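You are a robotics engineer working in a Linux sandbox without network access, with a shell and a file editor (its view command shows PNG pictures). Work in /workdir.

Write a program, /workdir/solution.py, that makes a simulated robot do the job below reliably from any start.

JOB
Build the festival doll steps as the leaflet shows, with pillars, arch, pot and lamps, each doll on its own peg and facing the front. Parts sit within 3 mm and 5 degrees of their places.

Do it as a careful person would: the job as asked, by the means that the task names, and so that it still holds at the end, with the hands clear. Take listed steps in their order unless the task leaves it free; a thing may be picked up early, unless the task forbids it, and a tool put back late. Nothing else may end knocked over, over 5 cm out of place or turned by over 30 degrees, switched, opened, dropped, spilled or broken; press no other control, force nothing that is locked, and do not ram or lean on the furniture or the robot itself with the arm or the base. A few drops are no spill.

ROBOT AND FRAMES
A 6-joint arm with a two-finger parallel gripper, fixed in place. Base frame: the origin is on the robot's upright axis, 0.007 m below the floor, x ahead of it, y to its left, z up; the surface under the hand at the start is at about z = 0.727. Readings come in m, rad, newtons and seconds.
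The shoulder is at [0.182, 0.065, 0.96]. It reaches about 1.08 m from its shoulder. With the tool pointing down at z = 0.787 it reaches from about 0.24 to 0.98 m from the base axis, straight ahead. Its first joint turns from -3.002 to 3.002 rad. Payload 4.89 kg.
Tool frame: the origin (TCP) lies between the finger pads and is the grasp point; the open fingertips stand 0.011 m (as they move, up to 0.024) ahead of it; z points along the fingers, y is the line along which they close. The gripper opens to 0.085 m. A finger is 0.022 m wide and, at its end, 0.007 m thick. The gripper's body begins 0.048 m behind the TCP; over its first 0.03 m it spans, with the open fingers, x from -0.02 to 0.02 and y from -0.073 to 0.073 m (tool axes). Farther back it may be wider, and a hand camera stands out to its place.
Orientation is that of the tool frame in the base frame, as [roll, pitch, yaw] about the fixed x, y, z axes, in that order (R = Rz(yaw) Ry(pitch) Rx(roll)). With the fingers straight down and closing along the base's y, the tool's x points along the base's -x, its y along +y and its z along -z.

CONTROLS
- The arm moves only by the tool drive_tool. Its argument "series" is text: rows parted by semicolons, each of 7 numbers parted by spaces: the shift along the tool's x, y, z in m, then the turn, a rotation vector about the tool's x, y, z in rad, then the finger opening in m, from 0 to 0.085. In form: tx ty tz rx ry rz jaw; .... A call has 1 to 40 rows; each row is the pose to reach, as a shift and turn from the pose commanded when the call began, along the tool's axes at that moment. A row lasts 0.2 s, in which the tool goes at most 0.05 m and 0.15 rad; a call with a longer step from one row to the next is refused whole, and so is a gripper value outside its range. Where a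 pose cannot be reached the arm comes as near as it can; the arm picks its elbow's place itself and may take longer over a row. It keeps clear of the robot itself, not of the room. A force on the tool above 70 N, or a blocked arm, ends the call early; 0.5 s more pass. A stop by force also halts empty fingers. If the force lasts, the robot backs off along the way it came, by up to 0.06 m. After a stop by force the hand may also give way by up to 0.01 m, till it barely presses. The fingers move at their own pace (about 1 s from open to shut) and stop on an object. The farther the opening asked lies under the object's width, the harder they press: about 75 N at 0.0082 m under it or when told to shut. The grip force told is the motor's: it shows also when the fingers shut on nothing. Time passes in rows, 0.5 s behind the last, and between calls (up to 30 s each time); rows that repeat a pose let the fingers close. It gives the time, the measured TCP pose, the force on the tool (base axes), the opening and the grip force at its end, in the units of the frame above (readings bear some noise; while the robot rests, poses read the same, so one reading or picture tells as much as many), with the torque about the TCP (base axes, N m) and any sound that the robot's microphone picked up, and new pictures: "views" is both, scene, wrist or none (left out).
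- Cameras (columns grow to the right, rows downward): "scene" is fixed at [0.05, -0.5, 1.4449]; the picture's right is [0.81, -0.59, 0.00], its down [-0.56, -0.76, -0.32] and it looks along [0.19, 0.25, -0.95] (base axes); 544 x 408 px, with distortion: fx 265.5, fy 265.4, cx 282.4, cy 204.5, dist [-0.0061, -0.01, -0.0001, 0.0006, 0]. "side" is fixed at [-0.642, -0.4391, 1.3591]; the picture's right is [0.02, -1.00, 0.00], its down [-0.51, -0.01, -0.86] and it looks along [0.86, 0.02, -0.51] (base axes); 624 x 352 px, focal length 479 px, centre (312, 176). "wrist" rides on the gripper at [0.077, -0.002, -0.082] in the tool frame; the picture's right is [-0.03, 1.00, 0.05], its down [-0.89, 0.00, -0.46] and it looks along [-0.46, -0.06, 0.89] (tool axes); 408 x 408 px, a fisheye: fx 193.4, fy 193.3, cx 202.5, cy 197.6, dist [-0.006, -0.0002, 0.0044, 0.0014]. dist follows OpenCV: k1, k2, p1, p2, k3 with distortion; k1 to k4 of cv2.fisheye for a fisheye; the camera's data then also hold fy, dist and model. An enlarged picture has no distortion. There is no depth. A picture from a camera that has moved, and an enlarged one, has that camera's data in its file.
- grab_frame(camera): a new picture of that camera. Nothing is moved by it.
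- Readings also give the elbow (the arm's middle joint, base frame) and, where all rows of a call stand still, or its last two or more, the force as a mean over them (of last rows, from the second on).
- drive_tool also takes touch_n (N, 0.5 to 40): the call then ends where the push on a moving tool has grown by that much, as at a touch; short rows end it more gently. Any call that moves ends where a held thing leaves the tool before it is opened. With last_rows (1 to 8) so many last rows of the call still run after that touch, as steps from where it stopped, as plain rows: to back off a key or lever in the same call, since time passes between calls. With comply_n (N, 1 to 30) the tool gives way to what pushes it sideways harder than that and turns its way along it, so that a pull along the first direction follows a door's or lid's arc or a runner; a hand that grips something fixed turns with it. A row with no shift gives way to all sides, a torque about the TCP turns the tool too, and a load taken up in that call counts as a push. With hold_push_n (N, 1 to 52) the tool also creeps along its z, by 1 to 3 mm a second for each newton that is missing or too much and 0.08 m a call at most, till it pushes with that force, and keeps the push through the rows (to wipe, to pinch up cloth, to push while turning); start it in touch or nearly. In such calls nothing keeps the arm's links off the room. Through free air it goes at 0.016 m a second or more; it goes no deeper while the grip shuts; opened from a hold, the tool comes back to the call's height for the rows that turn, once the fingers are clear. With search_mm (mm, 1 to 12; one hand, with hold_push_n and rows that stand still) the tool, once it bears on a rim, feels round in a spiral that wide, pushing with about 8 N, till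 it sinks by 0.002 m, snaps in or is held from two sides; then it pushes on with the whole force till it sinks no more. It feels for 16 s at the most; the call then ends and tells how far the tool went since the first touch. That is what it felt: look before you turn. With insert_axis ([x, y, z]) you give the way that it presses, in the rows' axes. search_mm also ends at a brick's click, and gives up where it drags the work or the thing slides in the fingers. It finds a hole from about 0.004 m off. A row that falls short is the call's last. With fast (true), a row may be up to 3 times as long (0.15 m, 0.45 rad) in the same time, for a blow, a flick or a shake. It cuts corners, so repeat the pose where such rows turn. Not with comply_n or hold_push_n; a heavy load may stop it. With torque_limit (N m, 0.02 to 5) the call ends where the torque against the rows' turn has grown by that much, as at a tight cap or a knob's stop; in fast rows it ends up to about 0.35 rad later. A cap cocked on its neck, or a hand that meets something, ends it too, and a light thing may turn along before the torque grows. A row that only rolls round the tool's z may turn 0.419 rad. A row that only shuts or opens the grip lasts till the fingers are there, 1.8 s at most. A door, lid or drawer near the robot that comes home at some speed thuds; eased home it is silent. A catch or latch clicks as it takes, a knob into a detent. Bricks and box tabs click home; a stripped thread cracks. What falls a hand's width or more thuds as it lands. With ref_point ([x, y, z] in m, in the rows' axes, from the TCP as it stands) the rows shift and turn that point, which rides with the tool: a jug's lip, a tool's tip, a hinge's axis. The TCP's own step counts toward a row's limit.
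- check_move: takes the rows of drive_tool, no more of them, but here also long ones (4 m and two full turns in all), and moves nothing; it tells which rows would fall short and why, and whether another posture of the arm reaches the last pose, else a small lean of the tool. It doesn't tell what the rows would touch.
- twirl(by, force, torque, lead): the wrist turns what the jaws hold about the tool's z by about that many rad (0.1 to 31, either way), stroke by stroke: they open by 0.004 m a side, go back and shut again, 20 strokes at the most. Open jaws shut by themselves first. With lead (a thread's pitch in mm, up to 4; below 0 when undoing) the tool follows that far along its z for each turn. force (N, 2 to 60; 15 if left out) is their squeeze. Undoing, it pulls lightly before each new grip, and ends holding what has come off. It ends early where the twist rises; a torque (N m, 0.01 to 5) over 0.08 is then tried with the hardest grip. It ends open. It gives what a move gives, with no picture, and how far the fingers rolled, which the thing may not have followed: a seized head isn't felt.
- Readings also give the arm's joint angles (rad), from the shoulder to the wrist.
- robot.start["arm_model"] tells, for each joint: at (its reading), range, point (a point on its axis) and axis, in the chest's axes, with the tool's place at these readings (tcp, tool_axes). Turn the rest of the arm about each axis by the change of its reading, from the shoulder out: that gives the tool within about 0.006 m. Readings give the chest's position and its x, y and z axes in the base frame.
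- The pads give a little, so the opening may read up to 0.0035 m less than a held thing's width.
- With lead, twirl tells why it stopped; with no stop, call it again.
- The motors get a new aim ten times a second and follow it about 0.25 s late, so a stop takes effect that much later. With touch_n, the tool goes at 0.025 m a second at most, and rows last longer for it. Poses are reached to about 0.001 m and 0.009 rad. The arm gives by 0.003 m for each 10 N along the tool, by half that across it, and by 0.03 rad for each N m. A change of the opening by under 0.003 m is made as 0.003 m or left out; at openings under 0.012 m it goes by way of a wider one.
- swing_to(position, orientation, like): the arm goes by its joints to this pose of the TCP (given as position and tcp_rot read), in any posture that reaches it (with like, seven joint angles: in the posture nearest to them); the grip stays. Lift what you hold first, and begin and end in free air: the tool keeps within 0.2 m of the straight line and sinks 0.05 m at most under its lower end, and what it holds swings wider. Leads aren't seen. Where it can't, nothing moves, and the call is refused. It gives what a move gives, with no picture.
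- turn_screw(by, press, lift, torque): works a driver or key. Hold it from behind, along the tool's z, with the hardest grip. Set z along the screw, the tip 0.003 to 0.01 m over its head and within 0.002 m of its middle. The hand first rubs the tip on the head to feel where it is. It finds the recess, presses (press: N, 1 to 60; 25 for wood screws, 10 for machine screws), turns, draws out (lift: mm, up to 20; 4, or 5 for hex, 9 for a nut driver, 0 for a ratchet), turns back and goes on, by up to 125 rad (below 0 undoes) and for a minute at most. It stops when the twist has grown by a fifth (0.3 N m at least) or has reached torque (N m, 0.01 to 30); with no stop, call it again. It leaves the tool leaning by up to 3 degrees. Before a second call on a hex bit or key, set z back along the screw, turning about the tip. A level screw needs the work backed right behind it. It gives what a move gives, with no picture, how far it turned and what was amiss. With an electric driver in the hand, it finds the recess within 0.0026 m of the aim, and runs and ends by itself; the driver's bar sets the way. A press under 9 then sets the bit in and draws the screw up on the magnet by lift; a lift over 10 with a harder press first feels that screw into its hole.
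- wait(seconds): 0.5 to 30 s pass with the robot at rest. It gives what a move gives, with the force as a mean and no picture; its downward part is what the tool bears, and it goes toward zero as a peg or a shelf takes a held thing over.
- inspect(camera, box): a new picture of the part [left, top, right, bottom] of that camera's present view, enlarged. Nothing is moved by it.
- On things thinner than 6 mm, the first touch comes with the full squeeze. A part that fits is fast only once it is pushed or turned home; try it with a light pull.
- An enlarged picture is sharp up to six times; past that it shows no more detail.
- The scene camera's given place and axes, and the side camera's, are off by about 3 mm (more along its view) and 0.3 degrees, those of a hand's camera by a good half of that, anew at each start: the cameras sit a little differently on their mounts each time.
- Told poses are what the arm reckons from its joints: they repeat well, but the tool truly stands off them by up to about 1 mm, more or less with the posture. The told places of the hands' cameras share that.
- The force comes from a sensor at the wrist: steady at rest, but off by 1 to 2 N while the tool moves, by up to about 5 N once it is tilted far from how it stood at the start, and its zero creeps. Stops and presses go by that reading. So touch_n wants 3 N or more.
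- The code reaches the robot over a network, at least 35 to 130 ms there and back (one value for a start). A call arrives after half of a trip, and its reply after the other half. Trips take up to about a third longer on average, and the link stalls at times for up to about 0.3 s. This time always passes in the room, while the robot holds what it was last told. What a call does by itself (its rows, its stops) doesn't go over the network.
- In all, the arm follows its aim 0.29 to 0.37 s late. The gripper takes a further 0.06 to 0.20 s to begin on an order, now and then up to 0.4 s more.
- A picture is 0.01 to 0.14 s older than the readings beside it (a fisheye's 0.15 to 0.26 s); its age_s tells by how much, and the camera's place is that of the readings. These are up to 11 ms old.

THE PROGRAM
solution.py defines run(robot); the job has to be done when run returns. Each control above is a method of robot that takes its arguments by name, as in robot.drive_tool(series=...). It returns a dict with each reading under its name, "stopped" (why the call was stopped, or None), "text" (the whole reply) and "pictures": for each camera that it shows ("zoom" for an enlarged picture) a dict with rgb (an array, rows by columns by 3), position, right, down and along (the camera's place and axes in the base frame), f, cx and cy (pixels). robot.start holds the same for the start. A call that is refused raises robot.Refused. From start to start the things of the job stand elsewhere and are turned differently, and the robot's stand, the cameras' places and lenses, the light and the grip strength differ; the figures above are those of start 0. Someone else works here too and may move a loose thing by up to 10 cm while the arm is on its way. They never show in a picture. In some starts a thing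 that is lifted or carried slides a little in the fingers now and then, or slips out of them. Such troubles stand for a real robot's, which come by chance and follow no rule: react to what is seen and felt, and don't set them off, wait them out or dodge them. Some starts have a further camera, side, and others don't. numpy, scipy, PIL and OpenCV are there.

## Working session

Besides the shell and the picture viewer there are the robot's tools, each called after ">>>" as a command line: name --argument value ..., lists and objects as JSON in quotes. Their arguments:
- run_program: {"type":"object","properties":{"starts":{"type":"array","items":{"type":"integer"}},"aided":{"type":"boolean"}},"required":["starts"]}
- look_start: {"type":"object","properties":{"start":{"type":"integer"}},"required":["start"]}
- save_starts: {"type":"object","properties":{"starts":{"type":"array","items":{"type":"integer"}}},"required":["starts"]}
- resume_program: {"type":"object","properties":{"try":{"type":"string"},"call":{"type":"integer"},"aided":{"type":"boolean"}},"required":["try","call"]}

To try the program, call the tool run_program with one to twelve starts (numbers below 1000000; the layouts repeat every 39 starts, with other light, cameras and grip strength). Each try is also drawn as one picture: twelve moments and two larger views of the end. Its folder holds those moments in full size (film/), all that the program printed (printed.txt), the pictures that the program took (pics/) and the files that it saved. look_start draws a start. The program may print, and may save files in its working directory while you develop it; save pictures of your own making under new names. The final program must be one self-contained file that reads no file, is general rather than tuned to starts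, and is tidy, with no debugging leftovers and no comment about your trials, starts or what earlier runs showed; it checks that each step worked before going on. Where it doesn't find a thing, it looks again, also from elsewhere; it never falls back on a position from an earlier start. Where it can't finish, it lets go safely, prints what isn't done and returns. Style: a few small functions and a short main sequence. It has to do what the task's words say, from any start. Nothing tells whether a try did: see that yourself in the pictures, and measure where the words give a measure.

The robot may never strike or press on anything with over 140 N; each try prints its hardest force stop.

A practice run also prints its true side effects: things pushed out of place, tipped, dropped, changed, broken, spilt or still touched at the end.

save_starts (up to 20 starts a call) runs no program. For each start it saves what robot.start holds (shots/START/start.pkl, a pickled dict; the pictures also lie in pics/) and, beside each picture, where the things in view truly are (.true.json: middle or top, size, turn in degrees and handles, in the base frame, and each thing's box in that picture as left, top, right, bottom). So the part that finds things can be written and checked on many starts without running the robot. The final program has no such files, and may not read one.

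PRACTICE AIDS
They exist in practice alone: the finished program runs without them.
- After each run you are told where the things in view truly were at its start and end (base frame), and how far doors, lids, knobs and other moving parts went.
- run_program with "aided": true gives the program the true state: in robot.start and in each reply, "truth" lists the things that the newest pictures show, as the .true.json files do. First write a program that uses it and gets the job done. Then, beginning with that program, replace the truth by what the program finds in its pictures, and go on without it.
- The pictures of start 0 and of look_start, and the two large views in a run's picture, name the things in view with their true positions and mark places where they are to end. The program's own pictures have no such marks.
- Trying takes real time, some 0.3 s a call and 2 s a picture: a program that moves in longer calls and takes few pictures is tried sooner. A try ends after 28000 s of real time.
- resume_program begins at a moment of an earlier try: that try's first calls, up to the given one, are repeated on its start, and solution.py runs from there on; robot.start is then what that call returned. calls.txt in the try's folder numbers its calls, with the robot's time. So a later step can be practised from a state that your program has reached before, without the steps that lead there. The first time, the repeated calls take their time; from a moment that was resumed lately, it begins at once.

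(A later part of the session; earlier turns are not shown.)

```bash
cd /workdir && cat src/f_arm.py src/g_bench.py
```

```text
# ---------------------------------------------------------------- the arm

OPEN, FIRST_AXIS = 0.085, np.array([0.06, 0, 0])


def hand_pose(at, yaw, lean=0.0):
    """The tool pointing down, with its camera on the side of yaw and leaning that way."""
    return pose(at, yaw, lean, np.pi)


def wrist(T):
    """For a tool pose: the angles of the first and last joint, and the middles of the wrist's links."""
    last = T[:3, 3] - 0.242 * T[:3, 2]
    x, y, _ = last - FIRST_AXIS
    swing = np.arctan2(y, x) - np.arcsin(min(0.134 / np.hypot(x, y), 1))
    across = toward(swing + np.pi / 2)
    back = unit(np.cross(across, T[:3, 2]))
    roll = np.arctan2(np.cross(back, T[:3, 0]) @ T[:3, 2], back @ T[:3, 0])
    links = np.array([(0, 0), (0.06, 0), (0.12, 0), (0.1, -0.07), (0.1, -0.14)]) @ [back, across]
    return swing, roll, last + links


def reachable(T):
    """Whether the pose is within the joints' ranges and keeps the forearm off the robot's mast."""
    swing, roll, links = wrist(T)
    return swing > -1.84 and abs(roll) < 2.98 and 0.22 < norm((links[0] - FIRST_AXIS)[:2]) < 0.86


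def way(A, B, step=0.04):
    """Poses on the straight way from A to B, turning the way round that the last joint allows."""
    (swing_a, roll_a, _), (swing_b, roll_b, _) = wrist(A), wrist(B)
    by_joints = (swing_b - swing_a) - (roll_b - roll_a)
    yaw = UP * (by_joints + wrap(heading(B) - heading(A) - by_joints))
    shift, lean = B[:3, 3] - A[:3, 3], turn_between(A, moved(B, turn=-yaw))
    n = int(max(norm(shift) / step, (norm(yaw) + norm(lean)) / 0.14)) + 1
    return [moved(moved(A, shift * t, lean * t), turn=yaw * t) for t in np.arange(1, n + 1) / n]


def in_steps(change, step):
    return np.fix(change / step + 0.42 * np.sign(change)) * step


class Arm:
    def __init__(self, robot):
        self.robot, self.jaw, self.lens = robot, OPEN, np.zeros(7)
        self.read(robot.start)
        self.fisheye = View(robot.start["pictures"]["wrist"])
        self.mount = inverse(self.T) @ self.fisheye.T

    def read(self, reply):
        self.T, self.width = pose(reply["position"], *reply["tcp_rot"][::-1]), reply["width"]
        self.force = np.array(reply["ft_force"])
        return reply.get("stopped")

    def series(self, origin, poses):
        rows, turn = [], np.zeros(3)
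        for step in inverse(origin) @ poses:
            short = turn_between(np.eye(4), step)
            turn = min(short, short - 2 * np.pi * unit(short), key=lambda t: norm(t - turn))
            rows.append(" ".join(f"{value:.6f}" for value in (*step[:3, 3], *turn, self.jaw)))
        return "; ".join(rows)

    def route(self, goals, step=0.04):
        return [T for A, B in zip((self.T, *goals), goals) for T in way(A, B, step) + [B]]

    def can_go(self, *goals):
        poses = self.route(goals)
        series = self.series(self.T, poses[::-(len(poses) // 40 + 1)][::-1])
        return "would fall short" not in self.robot.check_move(series=series)

    def drive(self, poses, **options):
        """Runs through the poses; returns why the arm stopped short, if it did."""
        origin = self.T
        while poses:
            turns = np.cumsum([norm(turn_between(A, B)) for A, B in zip([origin, *poses], poses[:40])])
            n = int((turns < 3).sum())
            stopped = self.read(self.robot.drive_tool(series=self.series(origin, poses[:n]), **options))
            if stopped:
                return stopped
            origin, poses = poses[n - 1], poses[n:]
        return None

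    def go(self, *goals, step=0.04):
        """Goes straight from goal to goal through free air."""
        stopped = self.drive(self.route(goals, step) + [goals[-1]])
        if stopped:
            raise Trouble(f"the arm stopped: {stopped}")
        if norm(self.force) > 15:
            raise Trouble("the hand met something")
        if norm((goals[-1] - self.T)[:3, 3]) > 0.01 or norm(turn_between(self.T, goals[-1])) > 0.05:
            raise Trouble("the arm fell short of its goal")

    def settle(self, goal, point=(0, 0, 0)):
        """Brings a point of the tool as near to where it is at the goal as the arm's steps (1 mm, 0.5 degrees) allow."""
        for _ in range(3):
            turned = moved(self.T, turn=in_steps(turn_between(self.T, goal), 0.5 * DEG))
            aim = moved(turned, in_steps(apply(goal, point) - apply(turned, point), MM))
            if not np.allclose(aim, self.T):
                self.go(aim, step=0.01)

    def feel(self, shift, force, step=4 * MM):
        """Moves slowly by a shift, or until the tool meets that force."""
        return self.drive(way(self.T, moved(self.T, shift), step), touch_n=force)

    def grip(self, opening):
        if opening != self.jaw:
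            self.jaw = opening
            self.drive([self.T] * 3)

    def look(self, points):
        """An enlarged picture of the hand's camera that takes in these points."""
        c = apply(inverse(self.T @ self.mount), points)
        flat = np.clip(c[:, :2] / np.maximum(c[:, 2:], 0.01), -1, 1)
        half = np.clip(0.55 * np.ptp(flat, axis=0).max(), 0.17, 0.85)
        ends = np.clip((flat.min(0) + flat.max(0)) / 2, half - 1, 1 - half) + [[-half], [half]]
        box = self.fisheye.centre + self.fisheye.f * np.arctan(norm(ends, axis=1))[:, None] * unit(ends)
        reply = self.robot.inspect(camera="wrist", box=box.round().astype(int).ravel().tolist())
        return View(reply["pictures"]["zoom"], self.lens, Body(hand_shape(round(self.width / MM)), self.T))

    def viewpoint(self, target, distance, yaw, slant, lean=0.0):
        """The tool pose from which the camera sees the target from the side of yaw, at a slant from above."""
        T = hand_pose(target + distance * (np.sin(slant) * toward(yaw) + np.cos(slant) * UP), yaw, lean)
        return moved(T, -T[:3, :3] @ self.mount[:3, 3])


# ---------------------------------------------------------------- what stands where

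def leeway(across, up, tip, turn):
    """A spread for fit, from mm and degrees."""
    return [across * MM, across * MM, up * MM, tip * DEG, tip * DEG, turn * DEG]


class Part(Body):
    def __init__(self, name, T=None, size=KIT_SIZE):
        super().__init__(KIT[name], T, size)
        self.name, self.seat = name, None

    def outline(self):
        return self.outer(self.shape.corners)


class Bench:
    """The parts on the mat, and the moves and looks that keep clear of them."""

    def __init__(self, robot):
        self.arm, self.mat, self.held, self.hold = Arm(robot), None, None, None
        self.parts = [Part(name) for name in KIT for _ in range(COUNTS.get(name, 1))]
        self.plinth, self.rack, self.leaflet = self.parts[0], Body(RACK), Body(LEAFLET_ROOM)

    def others(self, *skip):
        if self.held:
            self.held.T = self.arm.T @ self.hold
        return [b for b in (self.rack, *self.parts) if b.T is not None and b not in skip]

    def cloud(self, *skip):
        return np.vstack([b.outer(b.shape.cloud) for b in (self.leaflet, *self.others(*skip))])

    def room(self, T, opening, cloud):
        """The least gap that hand and wrist leave at a pose."""
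        hand, links = hand_shape(round(opening / MM), True), wrist(T)[2]
        high = cloud[cloud[:, 2] > links[:, 2].min() - 0.09]
        return min(hand.gap(apply(inverse(T), cloud) / MM) * MM, cdist(high, links).min(initial=1) - 0.055,
                   apply(T, hand.corners * MM)[:, 2].min() - self.mat[2, 3])

    def passable(self, T, cloud):
        if self.held and self.held.shape.gap(apply(inverse(T @ self.hold), cloud) / self.held.size) < 29:
            return False
        return self.room(T, self.arm.width, cloud) > 15 * MM

    def route(self, goal):
        """Up, across at the lowest free height, and down to the goal; None if the arm can't."""
        start, cloud = self.arm.T, self.cloud(self.held)
        for z in np.arange(max(start[2, 3], goal[2, 3]), self.mat[2, 3] + 0.55, 0.02):
            A, B = (moved(T, (z - T[2, 3]) * UP) for T in (start, goal))
            if all(self.passable(T, cloud) for T in way(A, B, 0.025)) and self.arm.can_go(A, B, goal):
                return A, B, goal
        return None

    def travel(self, goal):
        route = self.route(goal)
        if route is None:
            raise Trouble("there is no free way")
        self.arm.go(*route)

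    def watch(self, points, yaw, slant=40 * DEG, distance=0.24, lean=0.0):
        """Looks at the points from the side of yaw, or from the nearest side that is free."""
        target, cloud = (points.min(0) + points.max(0)) / 2, self.cloud(self.held)
        changes = [(turn, more) for turn in np.arange(-12, 12) * 15 * DEG for more in np.arange(0, 0.25, 0.04)]
        for turn, more in sorted(changes, key=lambda c: abs(c[0]) + 8 * c[1]):
            T = self.arm.viewpoint(target, distance + more, yaw + turn, slant, lean)
            if reachable(T) and self.passable(T, cloud) and (route := self.route(T)):
                self.arm.go(*route)
                return self.arm.look(points)
        raise Trouble("there is no free place to look from")

    def set_mat(self, T):
        """Takes this as the mat's pose, with y toward the robot, and leaves room for the leaflet behind it."""
        self.mat = T @ pose(yaw=np.pi * (T[:2, 1] @ T[:2, 3] > 0))
        self.leaflet.T = self.mat @ pose((0, -MAT[1] / 2 - 0.07, 0), roll=0.25)

    def scan(self, turn=0.0, lift=0.0):
        """Pictures of the whole mat, from the robot's side and from above."""
        yaw, stations = heading(self.mat) + np.pi / 2 + turn, np.array([-0.29, -0.1, 0.1, 0.29])
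        return [self.watch(apply(self.mat, ring(x, 0, 0, 0.19 + lift)), yaw, slant * DEG, distance + lift, lean * DEG)
                for side, slant, distance, lean in ((1, 32, 0.38, 10), (-1, -8, 0.36, -28)) for x in side * stations]

    def find_plinth(self, views):
        survey, found = Survey(views, self.mat, MAT + 0.14, 4 * MM), []
        for quarter in range(4):
            for _, T in survey.sweep(self.plinth, np.eye(4), (90 * quarter + np.arange(0, 90, 3)) * DEG, 1):
                plinth = Part("plinth", T)
                found.append((fit(plinth, views, leeway(5, 8, 0, 3) + [0.03] + [0] * 7, 12 * MM, lens=self.arm.lens),
                              plinth))
        quality, plinth = max(found, key=lambda f: f[0], default=(0, None))
        if quality < 0.6:
            raise Trouble("the plinth was not found")
        self.plinth.T, self.plinth.size = plinth.T, plinth.size

    def calibrate(self, views):
        """Measures the plinth from all round, and by it the kit's size and the camera's true place."""
        plinth, home = self.plinth, wrist(hand_pose(self.plinth.T[:3, 3], 0))[0] + np.pi
        more = [self.watch(plinth.outline(), home + turn * DEG, (lean + 15) * DEG, 0.3, lean * DEG)
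                for turn, lean in zip(range(-135, 141, 55), (20, -20) * 3)]
        for _ in range(2):
            fit(plinth, views + more, leeway(3, 5, 0, 1) + [0.02] + [3 * MM] * 3 + [0.004] * 3 + [0], 5 * MM,
                lens=self.arm.lens)
        for part in self.parts:
            part.size = plinth.size
        mat = find_mat(views)[1]
        self.set_mat(moved(mat, (plinth.T[2, 3] - mat[2, 3]) * UP))
        return more

    def candidates(self, survey, name):
        """Free places where the pictures show something like this part, each with a score."""
        shape, size, others = KIT[name], self.plinth.size, self.others()
        yaws, count = (np.arange(0, 360 if name == "side" else 180, 2) * DEG, 6) if shape.boxes else ([0], 20)
        rests = [pose(8 * size * UP, pitch=a * DEG) for a in (0, -5, 5)] if name == "tread" else [np.eye(4)]
        for _, T in (c for rest in rests for c in survey.sweep(Part(name, size=size), rest, yaws, count)):
            part = Part(name, T, size)
            views = [view for view in survey.views if view.shows(part.outline()).any()]
            core = part.outer([shape.box.mean(0) * (1, 1, k) for k in (0.3, 1)])
            taken = any(b.shape.gap(b.inner(core)) < 3 for b in others)
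            if not taken and (shape.boxes or colour_match(part, views, others) > 0.15):
                quality = fit(part, views, leeway(4, 1, 3 * (name == "tread"), 2), 6 * MM, others)
                yield quality * (quality if shape.boxes else colour_match(part, views, others)), part

    def identify(self, survey, parts):
        """Shares the likely places out among these parts."""
        found = [c for name in sorted({p.name for p in parts}) for c in self.candidates(survey, name)]
        spots, best = [], {}
        for score, part in sorted(found, key=lambda c: -c[0]):
            at = part.T[:3, 3]
            spot = next((k for k, other in enumerate(spots) if norm(at - other) < 0.024), len(spots))
            spots += [at] * (spot == len(spots))
            best.setdefault((part.name, spot), (score, part.T))
        table = np.array([[best.get((p.name, k), (0,))[0] for k in range(len(spots))] for p in parts])
        for i, k in zip(*linear_sum_assignment(-np.log(table + 0.02))):
            if table[i, k] > 0.08:
                parts[i].T = best[parts[i].name, k][1]

    def find_parts(self, views):
        survey = Survey(views, self.mat, MAT + 0.2)
        self.bare = survey.bare_spots()
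        lost = [p for p in self.parts if p.T is None]
        for kind in ("side", "tread", "arch", None):
            group = [p for p in lost if (p.name if p.shape.boxes else None) == kind]
            if group:
                self.identify(survey, group)
            sides = [p.T for p in self.parts if p.name == "side" and p.T is not None]
            if self.rack.T is None and len(sides) == 2:
                self.rack.T = moved(sides[0], (sides[1] - sides[0])[:3, 3] / 2)

    def take_stock(self):
        self.set_mat(find_mat([View(self.arm.robot.start["pictures"]["scene"])])[1])
        views = self.scan()
        self.find_plinth(views)
        self.calibrate(views)
        self.find_parts(views)

    def check_loose(self, views):
        """Forgets the places of loose parts that the views no longer show there."""
        for part in [p for p in self.parts[1:] if p.T is not None and not p.seat and p is not self.held]:
            others, twin = self.others(part), Part(part.name, part.T, part.size)
            showing = [view for view in views if view.shows(part.outer(part.shape.cloud[::7]), others).mean() > 0.6]
            if showing and fit(twin, showing, leeway(1, 0.5, 0.5, 0.5), 2 * MM, others) < 0.35:
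                part.T = None

    def find_lost(self):
        for turn, lift in ((0, 0), (0.7, 0.06), (-0.7, 0.03)):
            if any(p.T is None for p in self.parts):
                self.arm.grip(OPEN)
                views = self.scan(turn, lift)
                self.check_loose(views)
                self.find_parts(views)

    def examine(self, part):
        """Measures a part from two sides, a doll also from its front."""
        yaw, views, doll = heading(self.arm.T), [], isinstance(part.shape, Doll)
        spread = leeway(3, 2, 3, 3) if part.shape.boxes else leeway(3, 2, 1, 0)
        self.arm.jaw = OPEN
        while len(views) < 2 or (doll and len(views) < 3 and abs(wrap(yaw - heading(self.arm.T))) > 50 * DEG):
            views.append(self.watch(part.outline(), yaw, *((35 * DEG, 0.27, 15 * DEG) if part.shape.boxes else ())))
            if fit(part, views, spread, 6 * MM, self.others(part)) < 0.4:
                part.T = None
                raise Trouble(f"the {part.name} is not where it was")
            if doll:
                find_facing(part, views, self.others(part))
            front = wrap(heading(part.T) - heading(self.arm.T)) if doll else wrist(self.arm.T)[1] / 9
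            yaw = heading(self.arm.T) + (np.copysign(max(abs(front), 45 * DEG), front) if len(views) < 2 else front)
```

```bash
cd /workdir && cat src/h_build.py dev/hook.py dev/lib.py dev/show.py dev/ed.py
```

```text
# ---------------------------------------------------------------- taking and setting parts

JAW_PLAY = 8 * MM
GRIPS = {  # where the fingertips go (x, z), their turn, the part's width there, and a cost that counts like room
    "side": [(0, 50, 0, 10, 0), (0, 57, 0, 10, 1), (-50, 90, 90, 50, 4)],
    "tread": [(x, z, 0, 48, abs(x) / 20 + z / 2) for x in range(-60, 61, 20) for z in (2, 4.5)],
    "arch": [(0, 16, 0, 12, 0)], "pillar": [(0, 62, 0, 22, 0), (0, 72, 0, 22, 1)], "lamp": [(0, 16, 0, 23, 0)],
    "pot": [(0, 14, 0, 31, 0), (0, 18, 0, 31, 1)], "doll": [(0, 20, 0, 24.5, 0)]}


def grips(part):
    """Ways to hold a part: the tool's pose in the part's axes, the width and the cost."""
    doll = isinstance(part.shape, Doll)
    for x, z, turn, width, cost in GRIPS["doll" if doll else part.name]:
        to_tcp = pose(-fingertips(width * part.size / MM) * MM * UP)
        for lean in range(-40, 41, 10) if part.name == "tread" else (-15, 0, 15, 25):
            rise = 11 * abs(np.sin(lean * DEG)) * bool(part.shape.boxes)
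            tips = ((x, 0, z + rise) - toward(turn * DEG) * lean / 6) * part.size
            yield (hand_pose(tips, turn * DEG, lean * DEG) @ to_tcp, width * part.size,
                   (cost + abs(lean - 15 * doll) / 10) * MM)


class Seat:
    """A part's place: on a point of one part that stands already, or across the points of two."""

    def __init__(self, plinth, bearers, point):
        self.plinth, self.bearers, self.point = plinth, bearers, np.array(point, float)
        cloud = bearers[0].shape.cloud
        self.depth = (cloud[norm((cloud - point)[:, :2], axis=1) < 5, 2].max() - point[2]) * plinth.size

    def pose(self):
        ends = np.array([bearer.outer(self.point) for bearer in self.bearers])
        x, y, _ = ends[-1] - ends[0]
        return pose(ends.mean(0), np.arctan2(y, x) if len(ends) > 1 else heading(self.plinth.T))

    def holds(self, part):
        off = inverse(self.pose()) @ part.T
        turn = {"pillar": 0, "lamp": 0, "pot": 0, "tread": wrap(2 * heading(off)) / 2,
                "arch": wrap(2 * heading(off)) / 2}.get(part.name, heading(off))
        return norm(off[:3, 3]) < 2.5 * MM and max(tilt(off), abs(turn)) < 3 * DEG


def plan(bench, part, goal, any_side=False):
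    """The roomiest grip that suits the part both where it is and at the goal, with its width, or None.

    The axes of a part that is alike from several sides are turned to the side by which it is to be held.
    """
    cloud, found, doll = bench.cloud(part), [], isinstance(part.shape, Doll)
    yaws = np.arange(-60, 61, 10) if doll and not any_side else np.arange(-180, 180, 180 if part.shape.boxes else 10)

    def rate(T, width):
        room = bench.room(T, width + JAW_PLAY, cloud) if reachable(T) else 0
        if room < (0.4 if part.shape.boxes else 2) * MM:
            return -np.inf
        return min(room, 6 * MM) - 0.2 * MM * abs(wrist(T)[1])

    for grip, width, cost in grips(part):
        turned = [grip @ pose(yaw=yaw * DEG) if part.name == "side" else pose(yaw=yaw * DEG) @ grip for yaw in yaws]
        here, there = (np.array([rate(T @ G, width) for G in turned]) for T in (part.T, goal))
        if doll or part.name == "side":
            scores = here + there - cost - np.tanh(abs(yaws) / 60) * 3 * MM
            found += [(score, G, G, width) for score, G in zip(scores, turned)]
        else:
            found.append((here.max() + there.max() - cost, turned[here.argmax()], turned[there.argmax()], width))
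    for score, here, there, width in sorted(found, key=lambda f: -f[0])[:12]:
        if score > -np.inf and bench.arm.can_go(part.T @ here) and bench.arm.can_go(goal @ there):
            part.T = part.T @ here @ inverse(there)
            return there, width
    return None


def pick(bench, part, grip, width):
    arm = bench.arm
    clear = max(part.outline()[:, 2].max() + 0.04, bench.mat[2, 3] + 0.125)
    above = (clear - (part.T @ grip)[2, 3]) * UP
    bench.travel(moved(part.T @ grip, above))
    view = arm.look(ring(*part.T[:3, 3], 0.11))
    bench.check_loose([view])
    if any(p.T is None for p in bench.parts):
        raise Trouble("something has been moved")
    fit(part, [view], leeway(1, 0, 0, 0.3), 2 * MM, bench.others(part))
    arm.jaw = width + JAW_PLAY
    arm.go(moved(part.T @ grip, above))
    if arm.feel((part.T @ grip - arm.T)[:3, 3], 6):
        raise Trouble(f"the fingers met something on the way to the {part.name}")
    arm.settle(part.T @ grip, (0, 0, 0.015))
    arm.grip(0.0)
    if abs(arm.width - width) > 4 * MM:
        raise Trouble(f"the {part.name} is not in the fingers")
    bench.held, bench.hold = part, inverse(arm.T) @ part.T
    arm.go(moved(arm.T, 0.04 * UP), step=0.008)


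def measure_hold(bench, view):
    """Finds how the part sits in the fingers, in which it may have slid."""
    arm, part, others, found = bench.arm, bench.held, bench.others(bench.held), []
    for slide in ((x, 0, z) for x in (0, -8, 8) for z in (0, -7, 7, 14, 21)):
        twin = Part(part.name, arm.T @ moved(bench.hold, np.multiply(slide, MM)), part.size)
        found.append((fit(twin, [view], leeway(3, 3, 4, 2), 5 * MM, others), twin.T))
    quality, T = max(found, key=lambda f: f[0])
    if quality < 0.35:
        raise Trouble(f"the {part.name} is not to be seen in the fingers")
    if norm((T - part.T)[:3, 3]) > 2 * MM:
        part.T = T
    fit(part, [view], leeway(1, 0, 2, 1), 3 * MM, others)
    if isinstance(part.shape, Doll):
        find_facing(part, [view], others)
    bench.hold = inverse(arm.T) @ part.T


def insert(bench, seat):
    arm, above = bench.arm, (seat.depth + 0.03) * UP
    bench.travel(moved(seat.pose(), above) @ inverse(bench.hold))
    for nudge in (np.zeros(3), np.zeros(3), *(1.2 * MM * toward(np.arange(6) * np.pi / 3))):
        view = arm.look(np.vstack([apply(arm.T @ bench.hold, bench.held.shape.corners * MM),
                                   ring(*seat.pose()[:3, 3], 0.035)]))
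        measure_hold(bench, view)
        for bearer in seat.bearers:
            fit(bearer, [view], leeway(0.7, 0, 0, 0.2), 2 * MM, bench.others(bearer))
        goal = moved(seat.pose(), nudge) @ inverse(bench.hold)
        arm.settle(moved(goal, (seat.depth + 4 * MM) * UP), bench.hold[:3, 3])
        arm.feel(-(seat.depth + 8 * MM) * UP, 4, MM)
        if arm.T[2, 3] < goal[2, 3] + 2.5 * MM:
            return
        arm.go(moved(arm.T, above + (goal - arm.T)[2, 3] * UP), step=0.008)
    raise Trouble(f"the {bench.held.name} does not go home")


def release(bench):
    arm = bench.arm
    bench.others()
    bench.held = None
    arm.grip(min(arm.width + JAW_PLAY, OPEN))
    arm.go(moved(arm.T, 0.08 * UP), step=0.015)


def set_down(bench, goal):
    bench.travel(moved(goal, 8 * MM * UP) @ inverse(bench.hold))
    bench.arm.feel(-20 * MM * UP, 4, MM)
    release(bench)


def free_places(bench, part):
    """Upright poses on the bare mat, the roomiest and nearest first."""
    room = cdist(bench.bare[:, :2], bench.cloud(part)[:, :2]).min(1)
    order = np.argsort(0.05 * norm(bench.bare - part.T[:3, 3], axis=1) - np.minimum(room, 0.07))
    return [pose(bench.bare[k], heading(bench.mat) + yaw * DEG) for k in order[:18:3] for yaw in (45, 90, 0, 135, -45)]


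def turn_aside(bench, part, seat):
    """Sets a part down where it can then be taken the way that its seat needs."""
    was = part.T
    for place in free_places(bench, part):
        part.T = place
        onward = plan(bench, part, seat.pose())
        part.T = was
        if onward and (grip := plan(bench, part, place, any_side=True)):
            pick(bench, part, *grip)
            return set_down(bench, place)
    raise Trouble(f"there is no room to take the {part.name}")


def put(bench, name, bearers, point):
    """Brings a part of this name to its seat, and sees that it sits there."""
    seat, part = Seat(bench.plinth, bearers, point), next(p for p in bench.parts if p.name == name and not p.seat)
    for _ in range(10):
        try:
            bench.find_lost()
            if part.T is None:
                break
            bench.examine(part)
            if seat.holds(part):
                part.seat = seat
                return part
            if grip := plan(bench, part, seat.pose()):
                pick(bench, part, *grip)
                insert(bench, seat)
                release(bench)
            else:
                turn_aside(bench, part, seat)
        except Trouble as trouble:
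            print("Trying again:", trouble)
            if bench.held:
                raise
            release(bench)
    raise Trouble(f"the {name} could not be set in its place")


def put_row(bench, tread, left, middle, right):
    for name, k in ((middle, 0), (left, -1), (right, 1)):
        put(bench, name, [tread], (k * DOLL_PITCH, 0, TREAD_TOP))


def build(bench):
    """The leaflet's steps, in their order; left and right are as seen from the front."""
    sides = [put(bench, "side", [bench.plinth], (SLOT_X, y, PLINTH_TOP - SLOT_DEPTH)) for y in (-SPAN, SPAN)]
    bottom, middle, top = [put(bench, "tread", sides, (x, 0, z)) for x, z in STEPS]
    put_row(bench, top, "red", "pot", "green")
    x, z = STEPS[-1]
    pillars = [put(bench, "pillar", [side], (x, 0, z + TREAD_TOP)) for side in sides]
    put(bench, "arch", pillars, (0, 0, PILLAR_TOP))
    put_row(bench, middle, "blue", "pink", "yellow")
    put_row(bench, bottom, "white", "orange", "purple")
    for y in (-LAMP_Y, LAMP_Y):
        put(bench, "lamp", [bench.plinth], (LAMP_X, y, PLINTH_TOP))


def run(robot):
    bench = Bench(robot)
    try:
        bench.take_stock()
        build(bench)
        print("The doll steps are built.")
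    except Trouble as trouble:
        print(f"Not finished: {trouble}. Not in place:", ", ".join(p.name for p in bench.parts[1:] if not p.seat))


# ======== development logging
import pickle as _pk, time as _tm, sys as _sys, traceback as _tb
_log=open('log.txt','w',buffering=1); _S=dict(clock=0,calls=0,views=0,b=None); _t0=_tm.time(); _rec=open('rec.pkl','wb')
def L(*a): print('%d/%.0f'%(_S['calls'],_S['clock']),*a,file=_log)
def _f(v,k=1): return '['+' '.join('%.*f'%(k,x) for x in np.ravel(v))+']'
def _d(A,B):
    D=inverse(A)@B; return _f(D[:3,3]/MM)+_f(turn_between(np.eye(4),D)/DEG)
_vi=View.__init__
def _nvi(s,p,lens=None,hand=None):
    _vi(s,p,lens,hand); s.n=_S['views']=_S['views']+1
    if hand is not None:
        b=_S['b']; q={k:v for k,v in p.items() if k!='rgb'}; q['png']=cv2.imencode('.png',p['rgb'])[1]
        _pk.dump(dict(n=s.n,p=q,lens=lens.copy(),T=hand.T,w=b.arm.width,call=_S['calls'],by=_sys._getframe(2).f_code.co_name+'<'+_sys._getframe(3).f_code.co_name,mat=b.mat,rack=b.rack.T,size=b.plinth.size,
            held=b.parts.index(b.held) if b.held else None,parts=[(x.name,x.T,bool(x.seat)) for x in b.parts]),_rec); _rec.flush()
View.__init__=_nvi
_fit=fit
def fit(body,views,spread,*a,**k):
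    T=body.T; q=_fit(body,views,spread,*a,**k); by=_sys._getframe(1).f_code.co_name
    if by=='measure_hold': _S['q'].append((q,body.T))
    elif by not in('candidates','check_loose','find_plinth') or (by=='check_loose' and q<0.5): L('  fit',by,getattr(body,'name','?'),[v.n for v in views][-3:],'q%.2f'%q,_d(T,body.T))
    return q
_ff=find_facing
def find_facing(doll,views,others):
    T=doll.T; q=_ff(doll,views,others); L('  facing',doll.name,'q%.2f'%q,'d%.1f'%(heading(inverse(T)@doll.T)/DEG),'yaw %.1f'%(wrap(heading(doll.T)+np.pi/2)/DEG)); return q
_feel=Arm.feel
def _nfeel(s,shift,*a,**k):
    T=s.T; F=s.force; r=_feel(s,shift,*a,**k); seat=_sys._getframe(1).f_locals.get('seat'); b=_S['b']
    if seat and b.held: L('  insert from',_d(seat.pose(),T@b.hold),'to',_f((inverse(seat.pose())@s.T@b.hold)[:3,3]/MM),'F',_f(s.force-F),'STOP' if r else '')
    elif r: L('  feel',_sys._getframe(1).f_code.co_name,'%.1f'%(shift[2]/MM),'went',_f((s.T-T)[:3,3]/MM),'F',_f(s.force-F),'STOP' if r else ''); return r
Arm.feel=_nfeel
_holds=Seat.holds
def _nholds(s,p):
    r=_holds(s,p)
    if norm((s.pose()-p.T)[:3,3])<0.03: L('SEATED' if r else 'NOT SEATED',p.name,_f((inverse(s.pose())@p.T)[:3,3]/MM),'tilt %.1f'%(tilt(p.T)/DEG),'turn %.1f'%(heading(inverse(s.pose())@p.T)/DEG))
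    return r
Seat.holds=_nholds
_pick=pick
def pick(b,p,G,w):
    L('PICK',p.name,_sys._getframe(1).f_code.co_name,'yaw %.0f lean %.0f'%(heading(G)/DEG,-np.arcsin(G[2,0])/DEG),_f(G[:3,3]/MM,0),'room %.1f'%(b.room(p.T@G,w+JAW_PLAY,b.cloud(p))/MM))
    _pick(b,p,G,w); L('  width %.1f'%(b.arm.width/p.size))
_mh=measure_hold
def measure_hold(b,v):
    H=b.hold; _S['q']=[]; _mh(b,v); q,T=max(_S['q'][:-1],key=lambda x:x[0]); T=inverse(b.arm.T)@T
    L('  hold',b.held.name,[v.n],'free q%.2f'%q,_f((T-H)[:3,3]/MM),'final q%.2f'%_S['q'][-1][0],_f((b.hold-H)[:3,3]/MM),_f(turn_between(H,b.hold)/DEG))
_bi=Bench.__init__
def _nbi(s,r): _S['b']=s; _bi(s,r)
Bench.__init__=_nbi
def _ti(s,m): Exception.__init__(s,m); L('TROUBLE',m,'<'.join(f.name for f in _tb.extract_stack()[-2:-7:-1]))
Trouble.__init__=_ti
class _Rob:
    def __init__(s,r): s._r=r; s.start=r.start; s.Refused=r.Refused
    def __getattr__(s,n):
        def call(**k):
            o=getattr(s._r,n)(**k); _S['calls']+=1; _S['clock']=o.get('clock',_S['clock'])
            odd={a:b for a,b in o.items() if b and isinstance(b,str) and a!='text' and n!='inspect'}
            if odd and not(k.get('touch_n') and list(odd)==['stopped'] and 'touch' in odd['stopped']): L('  !',n,str(odd)[:230])
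            return o
        return call
_run=run
def run(robot):
    _run(_Rob(robot)); print('real %.0f s, cpu %.0f s, %d views'%(_tm.time()-_t0,_tm.process_time(),_S['views']))
from dev.util import mont,pickle,json,rect
import sys,glob,time
for f in sorted(glob.glob('/workdir/src/*.py')): exec(compile(open(f).read(),f,'exec'))
def mkview(d,lens=None,w=85):
    T=np.eye(4);T[:3,:3]=d['tR'];T[:3,3]=d['tp']
    return View(d,lens,Body(hand_shape(w),T))
def draw(v,bodies,k=2):
    im=cv2.resize(v.rgb.astype(np.uint8)[...,::-1],None,fx=k,fy=k,interpolation=cv2.INTER_CUBIC)
    for b in bodies:
        t=Traces(b,v,[o for o in bodies if o is not b],0.001)
        if not len(t.points): continue
        _,s=t.pull(np.zeros(len(t.uv)),0.25*MM)
        for u,q in zip(t.uv,s): cv2.circle(im,tuple(int(x) for x in ((u+.5)*k-.5)*16),10,(0,255,0) if q>0.5 else (0,0,255),-1,cv2.LINE_AA,4)
    return im
def kind(t):
    n=t['name'].split(); return n[0] if n[-1]=='doll' else n[-1]
def tbody(t,size):
    k=kind(t); return Body(KIT[k],pose([*t['centre'][:2],t['foot_top_z'][0]],(t['yaw']-(0 if k in('tread','arch') else 90))*DEG),size)
def load9(s,run='009'):
    S=pickle.load(open(f'runs/{run}_start{s}/data.pkl','rb'))
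    S['t']=json.load(open(f'shots/{s}/pics/000_scene.true.json'))['things']
    S['V']=lambda tag,lens:[View(p,lens,Body(hand_shape(w/MM),T)) for g,p,T,w in S['pics'] if g in tag]
    return S
class R: pass
def bench9(s,run='012'):
    S=load9(s,run); r=R(); r.start=S['start']; b=Bench(r); b.arm.lens[:]=S['lens']; b.plinth.T=S['P']; b.set_mat(S['mat2'])
    for p in b.parts: p.size=S['size']
    return S,b
from dev.lib import *
def recs(run):
    f=open(glob.glob(f'/workdir/runs/{run}/rec.pkl')[0],'rb'); R={}
    while True:
        try: r=pickle.load(f)
        except EOFError: return R
        R[r['n']]=r
def rview(r):
    p=dict(r['p']); p['rgb']=cv2.imdecode(p['png'],1); return View(p,r['lens'],Body(hand_shape(round(r['w']/MM)),r['T']))
def rparts(r):
    return [Part(n,T,r['size']) for n,T,_ in r['parts']]
def rothers(r,P,*skip):
    return [b for b in [Body(RACK,r['rack'])]+P if b.T is not None and b not in skip]
if __name__=='__main__':
    R=recs(sys.argv[1]); ims=[]
    for a in sys.argv[2:]:
        n=int(a.rstrip('rn')); r=R[n]; v=rview(r); st=R.get(n+1,r) if a.endswith('n') else r
        im=draw(v,[] if a.endswith('r') else rothers(st,rparts(st)),1)
        cv2.putText(im,'%d %s'%(n,r['by']),(3,12),0,.4,(0,255,255)); ims.append(im)
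    mont(ims,'/workdir/v/a.png',min(4,len(ims)))
def sub(f,a,b):
    f='/workdir/src/'+f+'.py' if '/' not in f else f
    s=open(f).read(); assert s.count(a)==1,(f,a,s.count(a)); open(f,'w').write(s.replace(a,b,1))
def span(f,a,b,new):
    f='/workdir/src/'+f+'.py' if '/' not in f else f
    s=open(f).read(); i=s.index(a); j=s.index(b,i) if b else len(s); open(f,'w').write(s[:i]+new+s[j:])
```

```bash
cd /workdir && ls runs | tail -8 && grep -v "the force on the tool changed" runs/018_start16/log.txt | tail -40 && tail -8 runs/018_start16/calls.txt | cut -c1-400; ls runs/018_start16 runs/018_start16/film
```

```text
013_start9
014_start9
015_start9
016_start9
017_start16
017_start9
018_start16
018_start9
42/59   fit calibrate plinth [14, 15, 16] q0.89 [1.2 1.6 2.6][0.0 0.0 -0.1]
42/59   fit calibrate plinth [14, 15, 16] q0.89 [0.0 0.0 0.0][0.0 0.0 -0.0]
45/89   fit examine side [17] q0.89 [0.2 0.6 -0.6][-0.2 -0.1 -0.1]
48/93   fit examine side [17, 18] q0.87 [-0.1 0.1 0.2][0.3 0.3 0.0]
50/93 PICK side put yaw 90 lean -0 [-49 0 109] room 30.0
54/101   fit pick side [19] q0.71 [-0.6 -0.1 0.0][0.0 0.0 -0.1]
58/112   width 50.1
62/121   hold side [20] free q0.86 [0.3 0.2 0.2] final q0.86 [0.4 0.1 -0.0] [-0.3 -0.1 -0.2]
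62/121   fit insert plinth [20] q0.94 [-0.4 -0.5 0.0][0.0 0.0 0.1]
64/128   insert from [0.3 0.2 16.3][0.2 -0.2 -0.1] to [0.2 -0.2 -0.3] F [-1.2 -0.1 0.8] STOP
69/135   fit examine side [21] q0.89 [0.2 0.2 -0.9][0.0 0.0 0.1]
72/139   fit examine side [21, 22] q0.89 [-0.2 -0.0 0.5][-0.3 0.1 0.1]
72/139 SEATED side [0.3 -0.0 -0.7] tilt 0.2 turn 0.0
75/142   fit examine side [23] q0.88 [0.1 -0.3 -0.5][-0.4 0.1 0.3]
78/145   fit examine side [23, 24] q0.81 [0.2 0.8 -0.1][0.5 -0.1 -0.3]
80/145 PICK side put yaw 90 lean -0 [-49 0 109] room 30.0
83/151   fit pick side [25] q0.76 [-0.8 -0.3 0.0][0.0 0.0 -0.1]
87/162   width 49.9
91/171   hold side [26] free q0.83 [1.4 0.5 -0.4] final q0.82 [1.3 0.5 0.0] [-0.3 0.5 -0.2]
91/171   fit insert plinth [26] q0.86 [0.1 0.4 0.0][0.0 0.0 -0.0]
93/178   insert from [0.0 0.2 15.7][-0.1 0.0 0.2] to [0.6 -0.0 -0.8] F [0.1 0.6 0.5] STOP
98/185   fit examine side [27] q0.89 [-0.0 -0.1 -0.4][0.6 -0.3 -0.0]
101/188   fit examine side [27, 28] q0.88 [0.0 0.0 0.4][-0.3 0.1 0.1]
101/188 SEATED side [0.6 -0.1 -0.7] tilt 0.3 turn 0.2
104/192   fit examine tread [29] q0.89 [0.1 -0.5 -0.3][2.6 -0.1 0.1]
107/196   fit examine tread [29, 30] q0.88 [0.1 0.0 0.0][-0.2 0.0 -0.0]
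109/196   ! check_move {'would fall short': "row 4, 5, 6, 7, 8, 9, 10, 11, 12, 13, 14, 15 (row 4: the arm would meet the robot's body; short by 0.004 m and 0.017 rad; another posture of the arm reaches the last pose)"}
111/196 PICK tread put yaw -180 lean -10 [2 -0 25] room 10.3
114/203   fit pick tread [31] q0.84 [-0.0 -0.7 -0.0][0.0 -0.0 -0.1]
118/215   width 47.8
121/219   hold tread [32] free q0.79 [0.2 -0.5 -0.3] final q0.78 [0.2 -0.5 0.0] [-0.2 0.1 0.0]
121/219   fit insert side [32] q0.95 [0.0 -0.3 -0.0][-0.0 0.0 -0.2]
121/219   fit insert side [32] q0.00 [-0.0 0.0 0.0][0.0 0.0 -0.0]
122/222 TROUBLE the hand met something go<settle<insert<put<build
115 204.7 s drive_tool
116 210.3 s drive_tool
117 212.5 s drive_tool
118 214.9 s drive_tool
119 215.2 s check_move
120 219.2 s drive_tool
121 219.3 s inspect
122 221.5 s drive_tool
runs/018_start16:
calls.txt
film
film.png
log.txt
pics
printed.txt
rec.pkl
solution.py

runs/018_start16/film:
00_0s.png
01_14s.png
02_27s.png
03_45s.png
04_86s.png
05_99s.png
06_119s.png
07_135s.png
08_157s.png
09_178s.png
10_203s.png
11_222s.png
```

```bash
cd /workdir && grep -v "the force on the tool changed" runs/018_start9/log.txt | head -130
```

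```text
42/59   fit calibrate plinth [14, 15, 16] q0.92 [0.2 1.2 0.1][0.0 0.0 0.1]
42/59   fit calibrate plinth [14, 15, 16] q0.92 [0.0 -0.0 0.0][0.0 0.0 0.0]
45/88   fit examine side [17] q0.91 [0.4 0.4 -1.0][-0.3 -0.2 -0.0]
48/92   fit examine side [17, 18] q0.87 [-0.0 0.1 0.2][0.3 0.4 0.0]
50/92 PICK side put yaw 90 lean -0 [-47 0 106] room 28.4
54/100   fit pick side [19] q0.78 [-0.7 -0.1 -0.0][-0.0 0.0 0.1]
59/112   width 50.3
63/120   hold side [20] free q0.89 [0.4 -0.0 -0.1] final q0.88 [0.4 0.0 -0.0] [-0.5 -0.2 -0.2]
63/120   fit insert plinth [20] q0.90 [-0.3 -0.1 0.0][0.0 0.0 0.0]
66/128   insert from [-0.1 -0.5 14.7][0.2 0.0 -0.2] to [0.2 -0.6 -0.5] F [-0.2 0.1 1.5] STOP
71/135   fit examine side [21] q0.93 [0.4 0.4 -0.6][0.1 -0.1 0.0]
74/138   fit examine side [21, 22] q0.90 [-0.2 0.1 0.7][-0.4 0.2 0.1]
74/138 SEATED side [0.4 -0.1 -0.3] tilt 0.2 turn 0.0
77/141   fit examine side [23] q0.77 [1.8 2.6 -2.4][1.0 -0.3 -1.1]
80/144   fit examine side [23, 24] q0.85 [-1.4 -2.8 2.2][-1.1 0.4 1.2]
82/144 PICK side put yaw 90 lean -0 [-47 0 106] room 30.0
85/150   fit pick side [25] q0.83 [-0.3 0.4 0.0][0.0 -0.0 -0.1]
91/163   width 50.3
95/172   hold side [26] free q0.83 [0.2 0.3 0.3] final q0.82 [0.3 0.3 0.0] [-0.2 -0.0 -0.2]
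95/172   fit insert plinth [26] q0.90 [-0.1 0.1 0.0][0.0 0.0 -0.1]
97/179   insert from [0.3 0.0 14.8][0.2 0.0 0.0] to [0.6 -0.4 -0.5] F [1.2 -0.1 1.4] STOP
102/185   fit examine side [27] q0.91 [0.5 0.5 -0.6][0.2 -0.3 -0.0]
105/189   fit examine side [27, 28] q0.91 [-0.0 0.0 0.6][-0.4 0.1 0.1]
105/189 SEATED side [1.2 0.2 -0.5] tilt 0.3 turn 0.0
108/192   fit examine tread [29] q0.84 [-0.2 0.9 -0.8][0.7 0.3 0.2]
111/196   fit examine tread [29, 30] q0.81 [0.2 -0.2 0.1][0.2 -0.0 0.0]
113/196 PICK tread put yaw -180 lean -0 [0 -0 24] room 6.6
116/203   fit pick tread [31] q0.83 [0.2 -0.7 0.0][0.0 -0.0 -0.1]
122/217   width 48.0
125/221   hold tread [32] free q0.80 [0.8 -0.9 -0.5] final q0.78 [0.2 -0.9 0.0] [-0.2 -0.8 -0.2]
125/221   fit insert side [32] q0.94 [0.7 -0.7 0.0][0.0 -0.0 -0.1]
125/221   fit insert side [32] q0.00 [0.0 -0.0 0.0][-0.0 -0.0 -0.0]
127/227   insert from [-0.5 -0.1 12.2][-0.0 -0.4 0.1] to [0.2 -0.1 -0.7] F [-0.8 -0.5 1.3] STOP
132/234   fit examine tread [33] q0.84 [0.1 -0.0 0.7][0.0 0.2 0.2]
135/237   fit examine tread [33, 34] q0.84 [-0.4 -0.1 0.4][-0.9 0.3 -0.0]
135/237 SEATED tread [-0.1 -0.3 0.4] tilt 0.8 turn 0.2
138/241   fit examine tread [35] q0.88 [0.0 -0.0 -0.7][0.9 -0.1 -0.0]
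141/245   fit examine tread [35, 36] q0.84 [0.4 0.6 0.9][0.2 -0.2 0.1]
143/245 PICK tread put yaw -180 lean -0 [0 -0 24] room 9.2
146/249   fit pick tread [37] q0.89 [-0.2 0.3 0.0][0.0 -0.0 0.0]
150/260   width 48.0
153/265   hold tread [38] free q0.85 [-0.3 -0.8 0.4] final q0.83 [-0.2 -0.8 -0.0] [-0.7 0.0 0.0]
153/265   fit insert side [38] q0.92 [0.2 0.2 0.0][-0.0 0.0 -0.2]
153/265   fit insert side [38] q0.00 [0.0 -0.0 0.0][-0.0 -0.0 -0.0]
156/272   insert from [-0.1 0.2 11.7][-0.2 -0.2 -0.0] to [0.1 -0.4 0.7] F [0.5 0.4 1.7] STOP
161/279   fit examine tread [39] q0.86 [-0.1 0.4 0.4][-0.6 -0.2 0.1]
164/282   fit examine tread [39, 40] q0.85 [0.3 -0.0 -0.6][-0.1 -0.0 -0.0]
164/282 SEATED tread [0.2 -0.0 0.5] tilt 0.8 turn 0.0
167/286   fit examine tread [41] q0.89 [-0.2 -0.1 -0.6][-0.3 0.2 -0.0]
170/289   fit examine tread [41, 42] q0.85 [0.1 0.2 0.4][0.1 -0.2 0.1]
172/289 PICK tread put yaw -180 lean -0 [0 -0 24] room 10.2
175/296   fit pick tread [43] q0.86 [-0.2 -0.3 -0.0][-0.0 -0.0 -0.0]
179/307   width 48.0
182/311   hold tread [44] free q0.87 [0.1 -0.6 0.0] final q0.87 [0.1 -0.6 0.0] [-0.4 -0.2 0.0]
182/311   fit insert side [44] q0.00 [0.0 0.0 0.0][-0.0 -0.0 0.0]
182/311   fit insert side [44] q0.00 [0.0 -0.0 0.0][-0.0 -0.0 -0.0]
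185/321   insert from [0.2 0.3 29.8][0.1 -0.0 0.1] to [0.1 0.5 5.9] F [-0.9 0.4 0.7] STOP
187/324   hold tread [45] free q0.83 [0.3 -0.2 5.6] final q0.84 [0.3 -0.2 5.6] [0.4 -0.0 -0.2]
187/324   fit insert side [45] q0.00 [0.0 0.0 0.0][-0.0 -0.0 0.0]
187/324   fit insert side [45] q0.00 [0.0 -0.0 0.0][-0.0 -0.0 -0.0]
190/334   insert from [0.1 -0.2 30.4][-0.2 -0.0 0.2] to [0.2 0.3 0.1] F [0.0 0.5 1.2] STOP
195/341   fit examine tread [46] q0.80 [-0.2 0.4 1.9][0.3 0.5 -0.2]
198/345   fit examine tread [46, 47] q0.77 [1.0 -0.0 -1.5][-0.5 -0.5 0.0]
198/345 SEATED tread [1.0 0.7 0.5] tilt 0.5 turn 0.1
201/350   fit examine pot [48] q0.69 [0.8 2.0 -0.0][-0.4 0.4 -0.0]
204/353   fit examine pot [48, 49] q0.64 [-1.6 -1.4 -3.5][0.7 -0.4 -0.0]
206/353 PICK pot put yaw -10 lean -0 [0 0 37] room 13.0
209/358   fit pick pot [50] q0.55 [-0.8 0.1 -0.0][-0.0 -0.0 0.0]
213/369   width 31.6
216/374   hold pot [51] free q0.74 [1.0 -0.8 -2.0] final q0.72 [0.9 -0.8 -2.0] [0.0 -0.6 -0.0]
216/374   fit insert tread [51] q0.82 [-0.1 0.1 -0.0][0.0 -0.0 -0.1]
219/381   insert from [-0.5 -0.3 11.7][0.1 -0.0 0.2] to [-0.2 -0.2 1.4] F [-1.0 1.2 0.7] STOP
224/387   fit examine pot [52] q0.67 [0.7 0.1 0.6][-0.2 0.2 0.0]
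227/391   fit examine pot [52, 53] q0.63 [-1.2 0.1 -1.9][-0.2 -0.3 -0.0]
227/391 SEATED pot [-0.8 -0.1 0.1] tilt 0.4 turn 0.2
230/395   fit examine red [54] q0.83 [1.5 1.4 2.5][-0.3 0.4 -0.0]
230/395   facing red q0.88 d28.5 yaw 162.5
233/399   fit examine red [54, 55] q0.78 [-1.9 -0.4 -3.1][-0.1 -0.9 0.0]
233/399   facing red q0.87 d-0.5 yaw 162.0
235/399 PICK red put yaw 0 lean 15 [4 0 42] room 11.6
238/403   fit pick red [56] q0.76 [0.0 -0.4 0.0][-0.0 -0.0 -0.0]
243/415   width 24.2
246/419   facing red q0.50 d36.0 yaw -99.6
246/419   hold red [57] free q0.80 [1.1 -0.6 -1.3] final q0.78 [0.7 -0.6 -0.2] [-9.0 -0.2 -34.9]
246/419   fit insert tread [57] q0.71 [0.1 1.5 0.0][-0.0 0.0 0.2]
248/426   insert from [-0.0 0.1 11.6][0.1 -0.1 0.1] to [0.4 -0.7 0.0] F [-0.3 -0.3 0.2] STOP
253/432   fit examine red [58] q0.80 [0.8 -0.4 2.1][0.1 0.3 -0.0]
253/432   facing red q0.85 d-35.0 yaw -170.4
256/436   fit examine red [58, 59] q0.78 [-1.6 0.1 -2.7][0.1 -0.9 -0.0]
256/436   facing red q0.81 d1.5 yaw -168.9
256/436 NOT SEATED red [-0.0 -0.2 -0.5] tilt 0.6 turn -33.4
258/436 PICK red put yaw 0 lean 15 [4 0 42] room 11.9
261/440   fit pick red [60] q0.76 [-0.1 -0.2 0.0][-0.0 0.0 -0.0]
265/450   width 24.2
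268/453   facing red q0.49 d41.0 yaw -94.6
268/453   hold red [61] free q0.81 [0.6 -1.1 -1.5] final q0.76 [0.2 -1.1 -0.0] [-10.7 -0.2 -39.6]
268/453   fit insert tread [61] q0.72 [0.3 0.0 -0.0][-0.0 -0.0 0.1]
271/460   insert from [0.4 0.3 11.3][-0.0 0.3 0.2] to [0.6 0.1 -0.3] F [-0.5 -0.2 0.7] STOP
276/467   fit examine red [62] q0.81 [0.8 -0.9 2.7][0.2 0.1 -0.0]
276/467   facing red q0.85 d-43.0 yaw -178.3
279/470   fit examine red [62, 63] q0.77 [-1.1 -0.2 -2.1][0.0 -0.5 0.0]
279/470   facing red q0.80 d-1.0 yaw -179.3
279/470 NOT SEATED red [0.5 -0.2 0.4] tilt 0.2 turn -43.8
281/470 PICK red put yaw 0 lean 15 [4 0 42] room 13.3
284/475   fit pick red [64] q0.76 [-0.2 -0.0 -0.0][-0.0 -0.0 0.0]
288/485   width 23.8
291/488   facing red q0.49 d39.5 yaw -96.0
291/488   hold red [65] free q0.82 [0.8 -1.2 -0.8] final q0.81 [0.6 -1.1 -0.2] [-10.1 -0.4 -38.2]
291/488   fit insert tread [65] q0.74 [0.0 -0.1 0.0][0.0 -0.0 0.1]
294/494   insert from [-0.3 -0.1 11.7][-0.0 0.1 0.1] to [-0.9 0.4 8.1] F [0.7 -0.5 0.5] STOP
296/496   facing red q0.68 d-38.0 yaw -173.4
296/496   hold red [66] free q0.80 [-0.2 0.1 -0.1] final q0.80 [-0.2 0.1 0.1] [9.6 -0.5 36.8]
296/496   fit insert tread [66] q0.69 [-0.2 -0.8 0.0][-0.0 0.0 -0.4]
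299/504   insert from [0.1 -0.5 11.2][-0.2 0.0 -0.1] to [0.3 -0.2 0.8] F [-0.2 0.1 0.5] STOP
304/510   fit examine red [67] q0.80 [1.2 0.3 1.2][0.2 0.4 0.0]
304/510   facing red q0.83 d-0.5 yaw -136.1
307/513   fit examine red [67, 68] q0.78 [-1.6 0.1 -2.3][0.1 -0.8 0.0]
307/513   facing red q0.79 d1.5 yaw -134.6
307/513 SEATED red [-0.1 0.2 -0.3] tilt 0.6 turn 0.9
310/518   fit examine green [69] q0.85 [-1.6 1.1 1.2][-0.2 -0.1 -0.0]
310/518   facing green q0.70 d-179.5 yaw -45.5
313/521   fit examine green [69, 70] q0.79 [-1.1 1.2 -2.5][-0.4 -0.6 -0.0]
313/521   facing green q0.79 d1.0 yaw -44.5
315/521 PICK green put yaw 0 lean 15 [4 0 42] room 15.4
318/524   fit pick green [71] q0.77 [-0.8 0.1 0.0][-0.0 0.0 -0.0]
322/536   width 25.0
325/541   facing green q0.48 d41.0 yaw -94.7
325/541   hold green [72] free q0.81 [0.5 -0.8 -1.5] final q0.77 [0.0 -0.8 -0.0] [-11.0 0.4 -39.5]
325/541   fit insert tread [72] q0.81 [0.1 -0.3 0.0][0.0 -0.0 -0.2]
327/548   insert from [-0.3 -0.2 11.1][-0.2 -0.0 -0.1] to [0.0 -0.8 -0.8] F [-0.5 0.5 0.5] STOP
```

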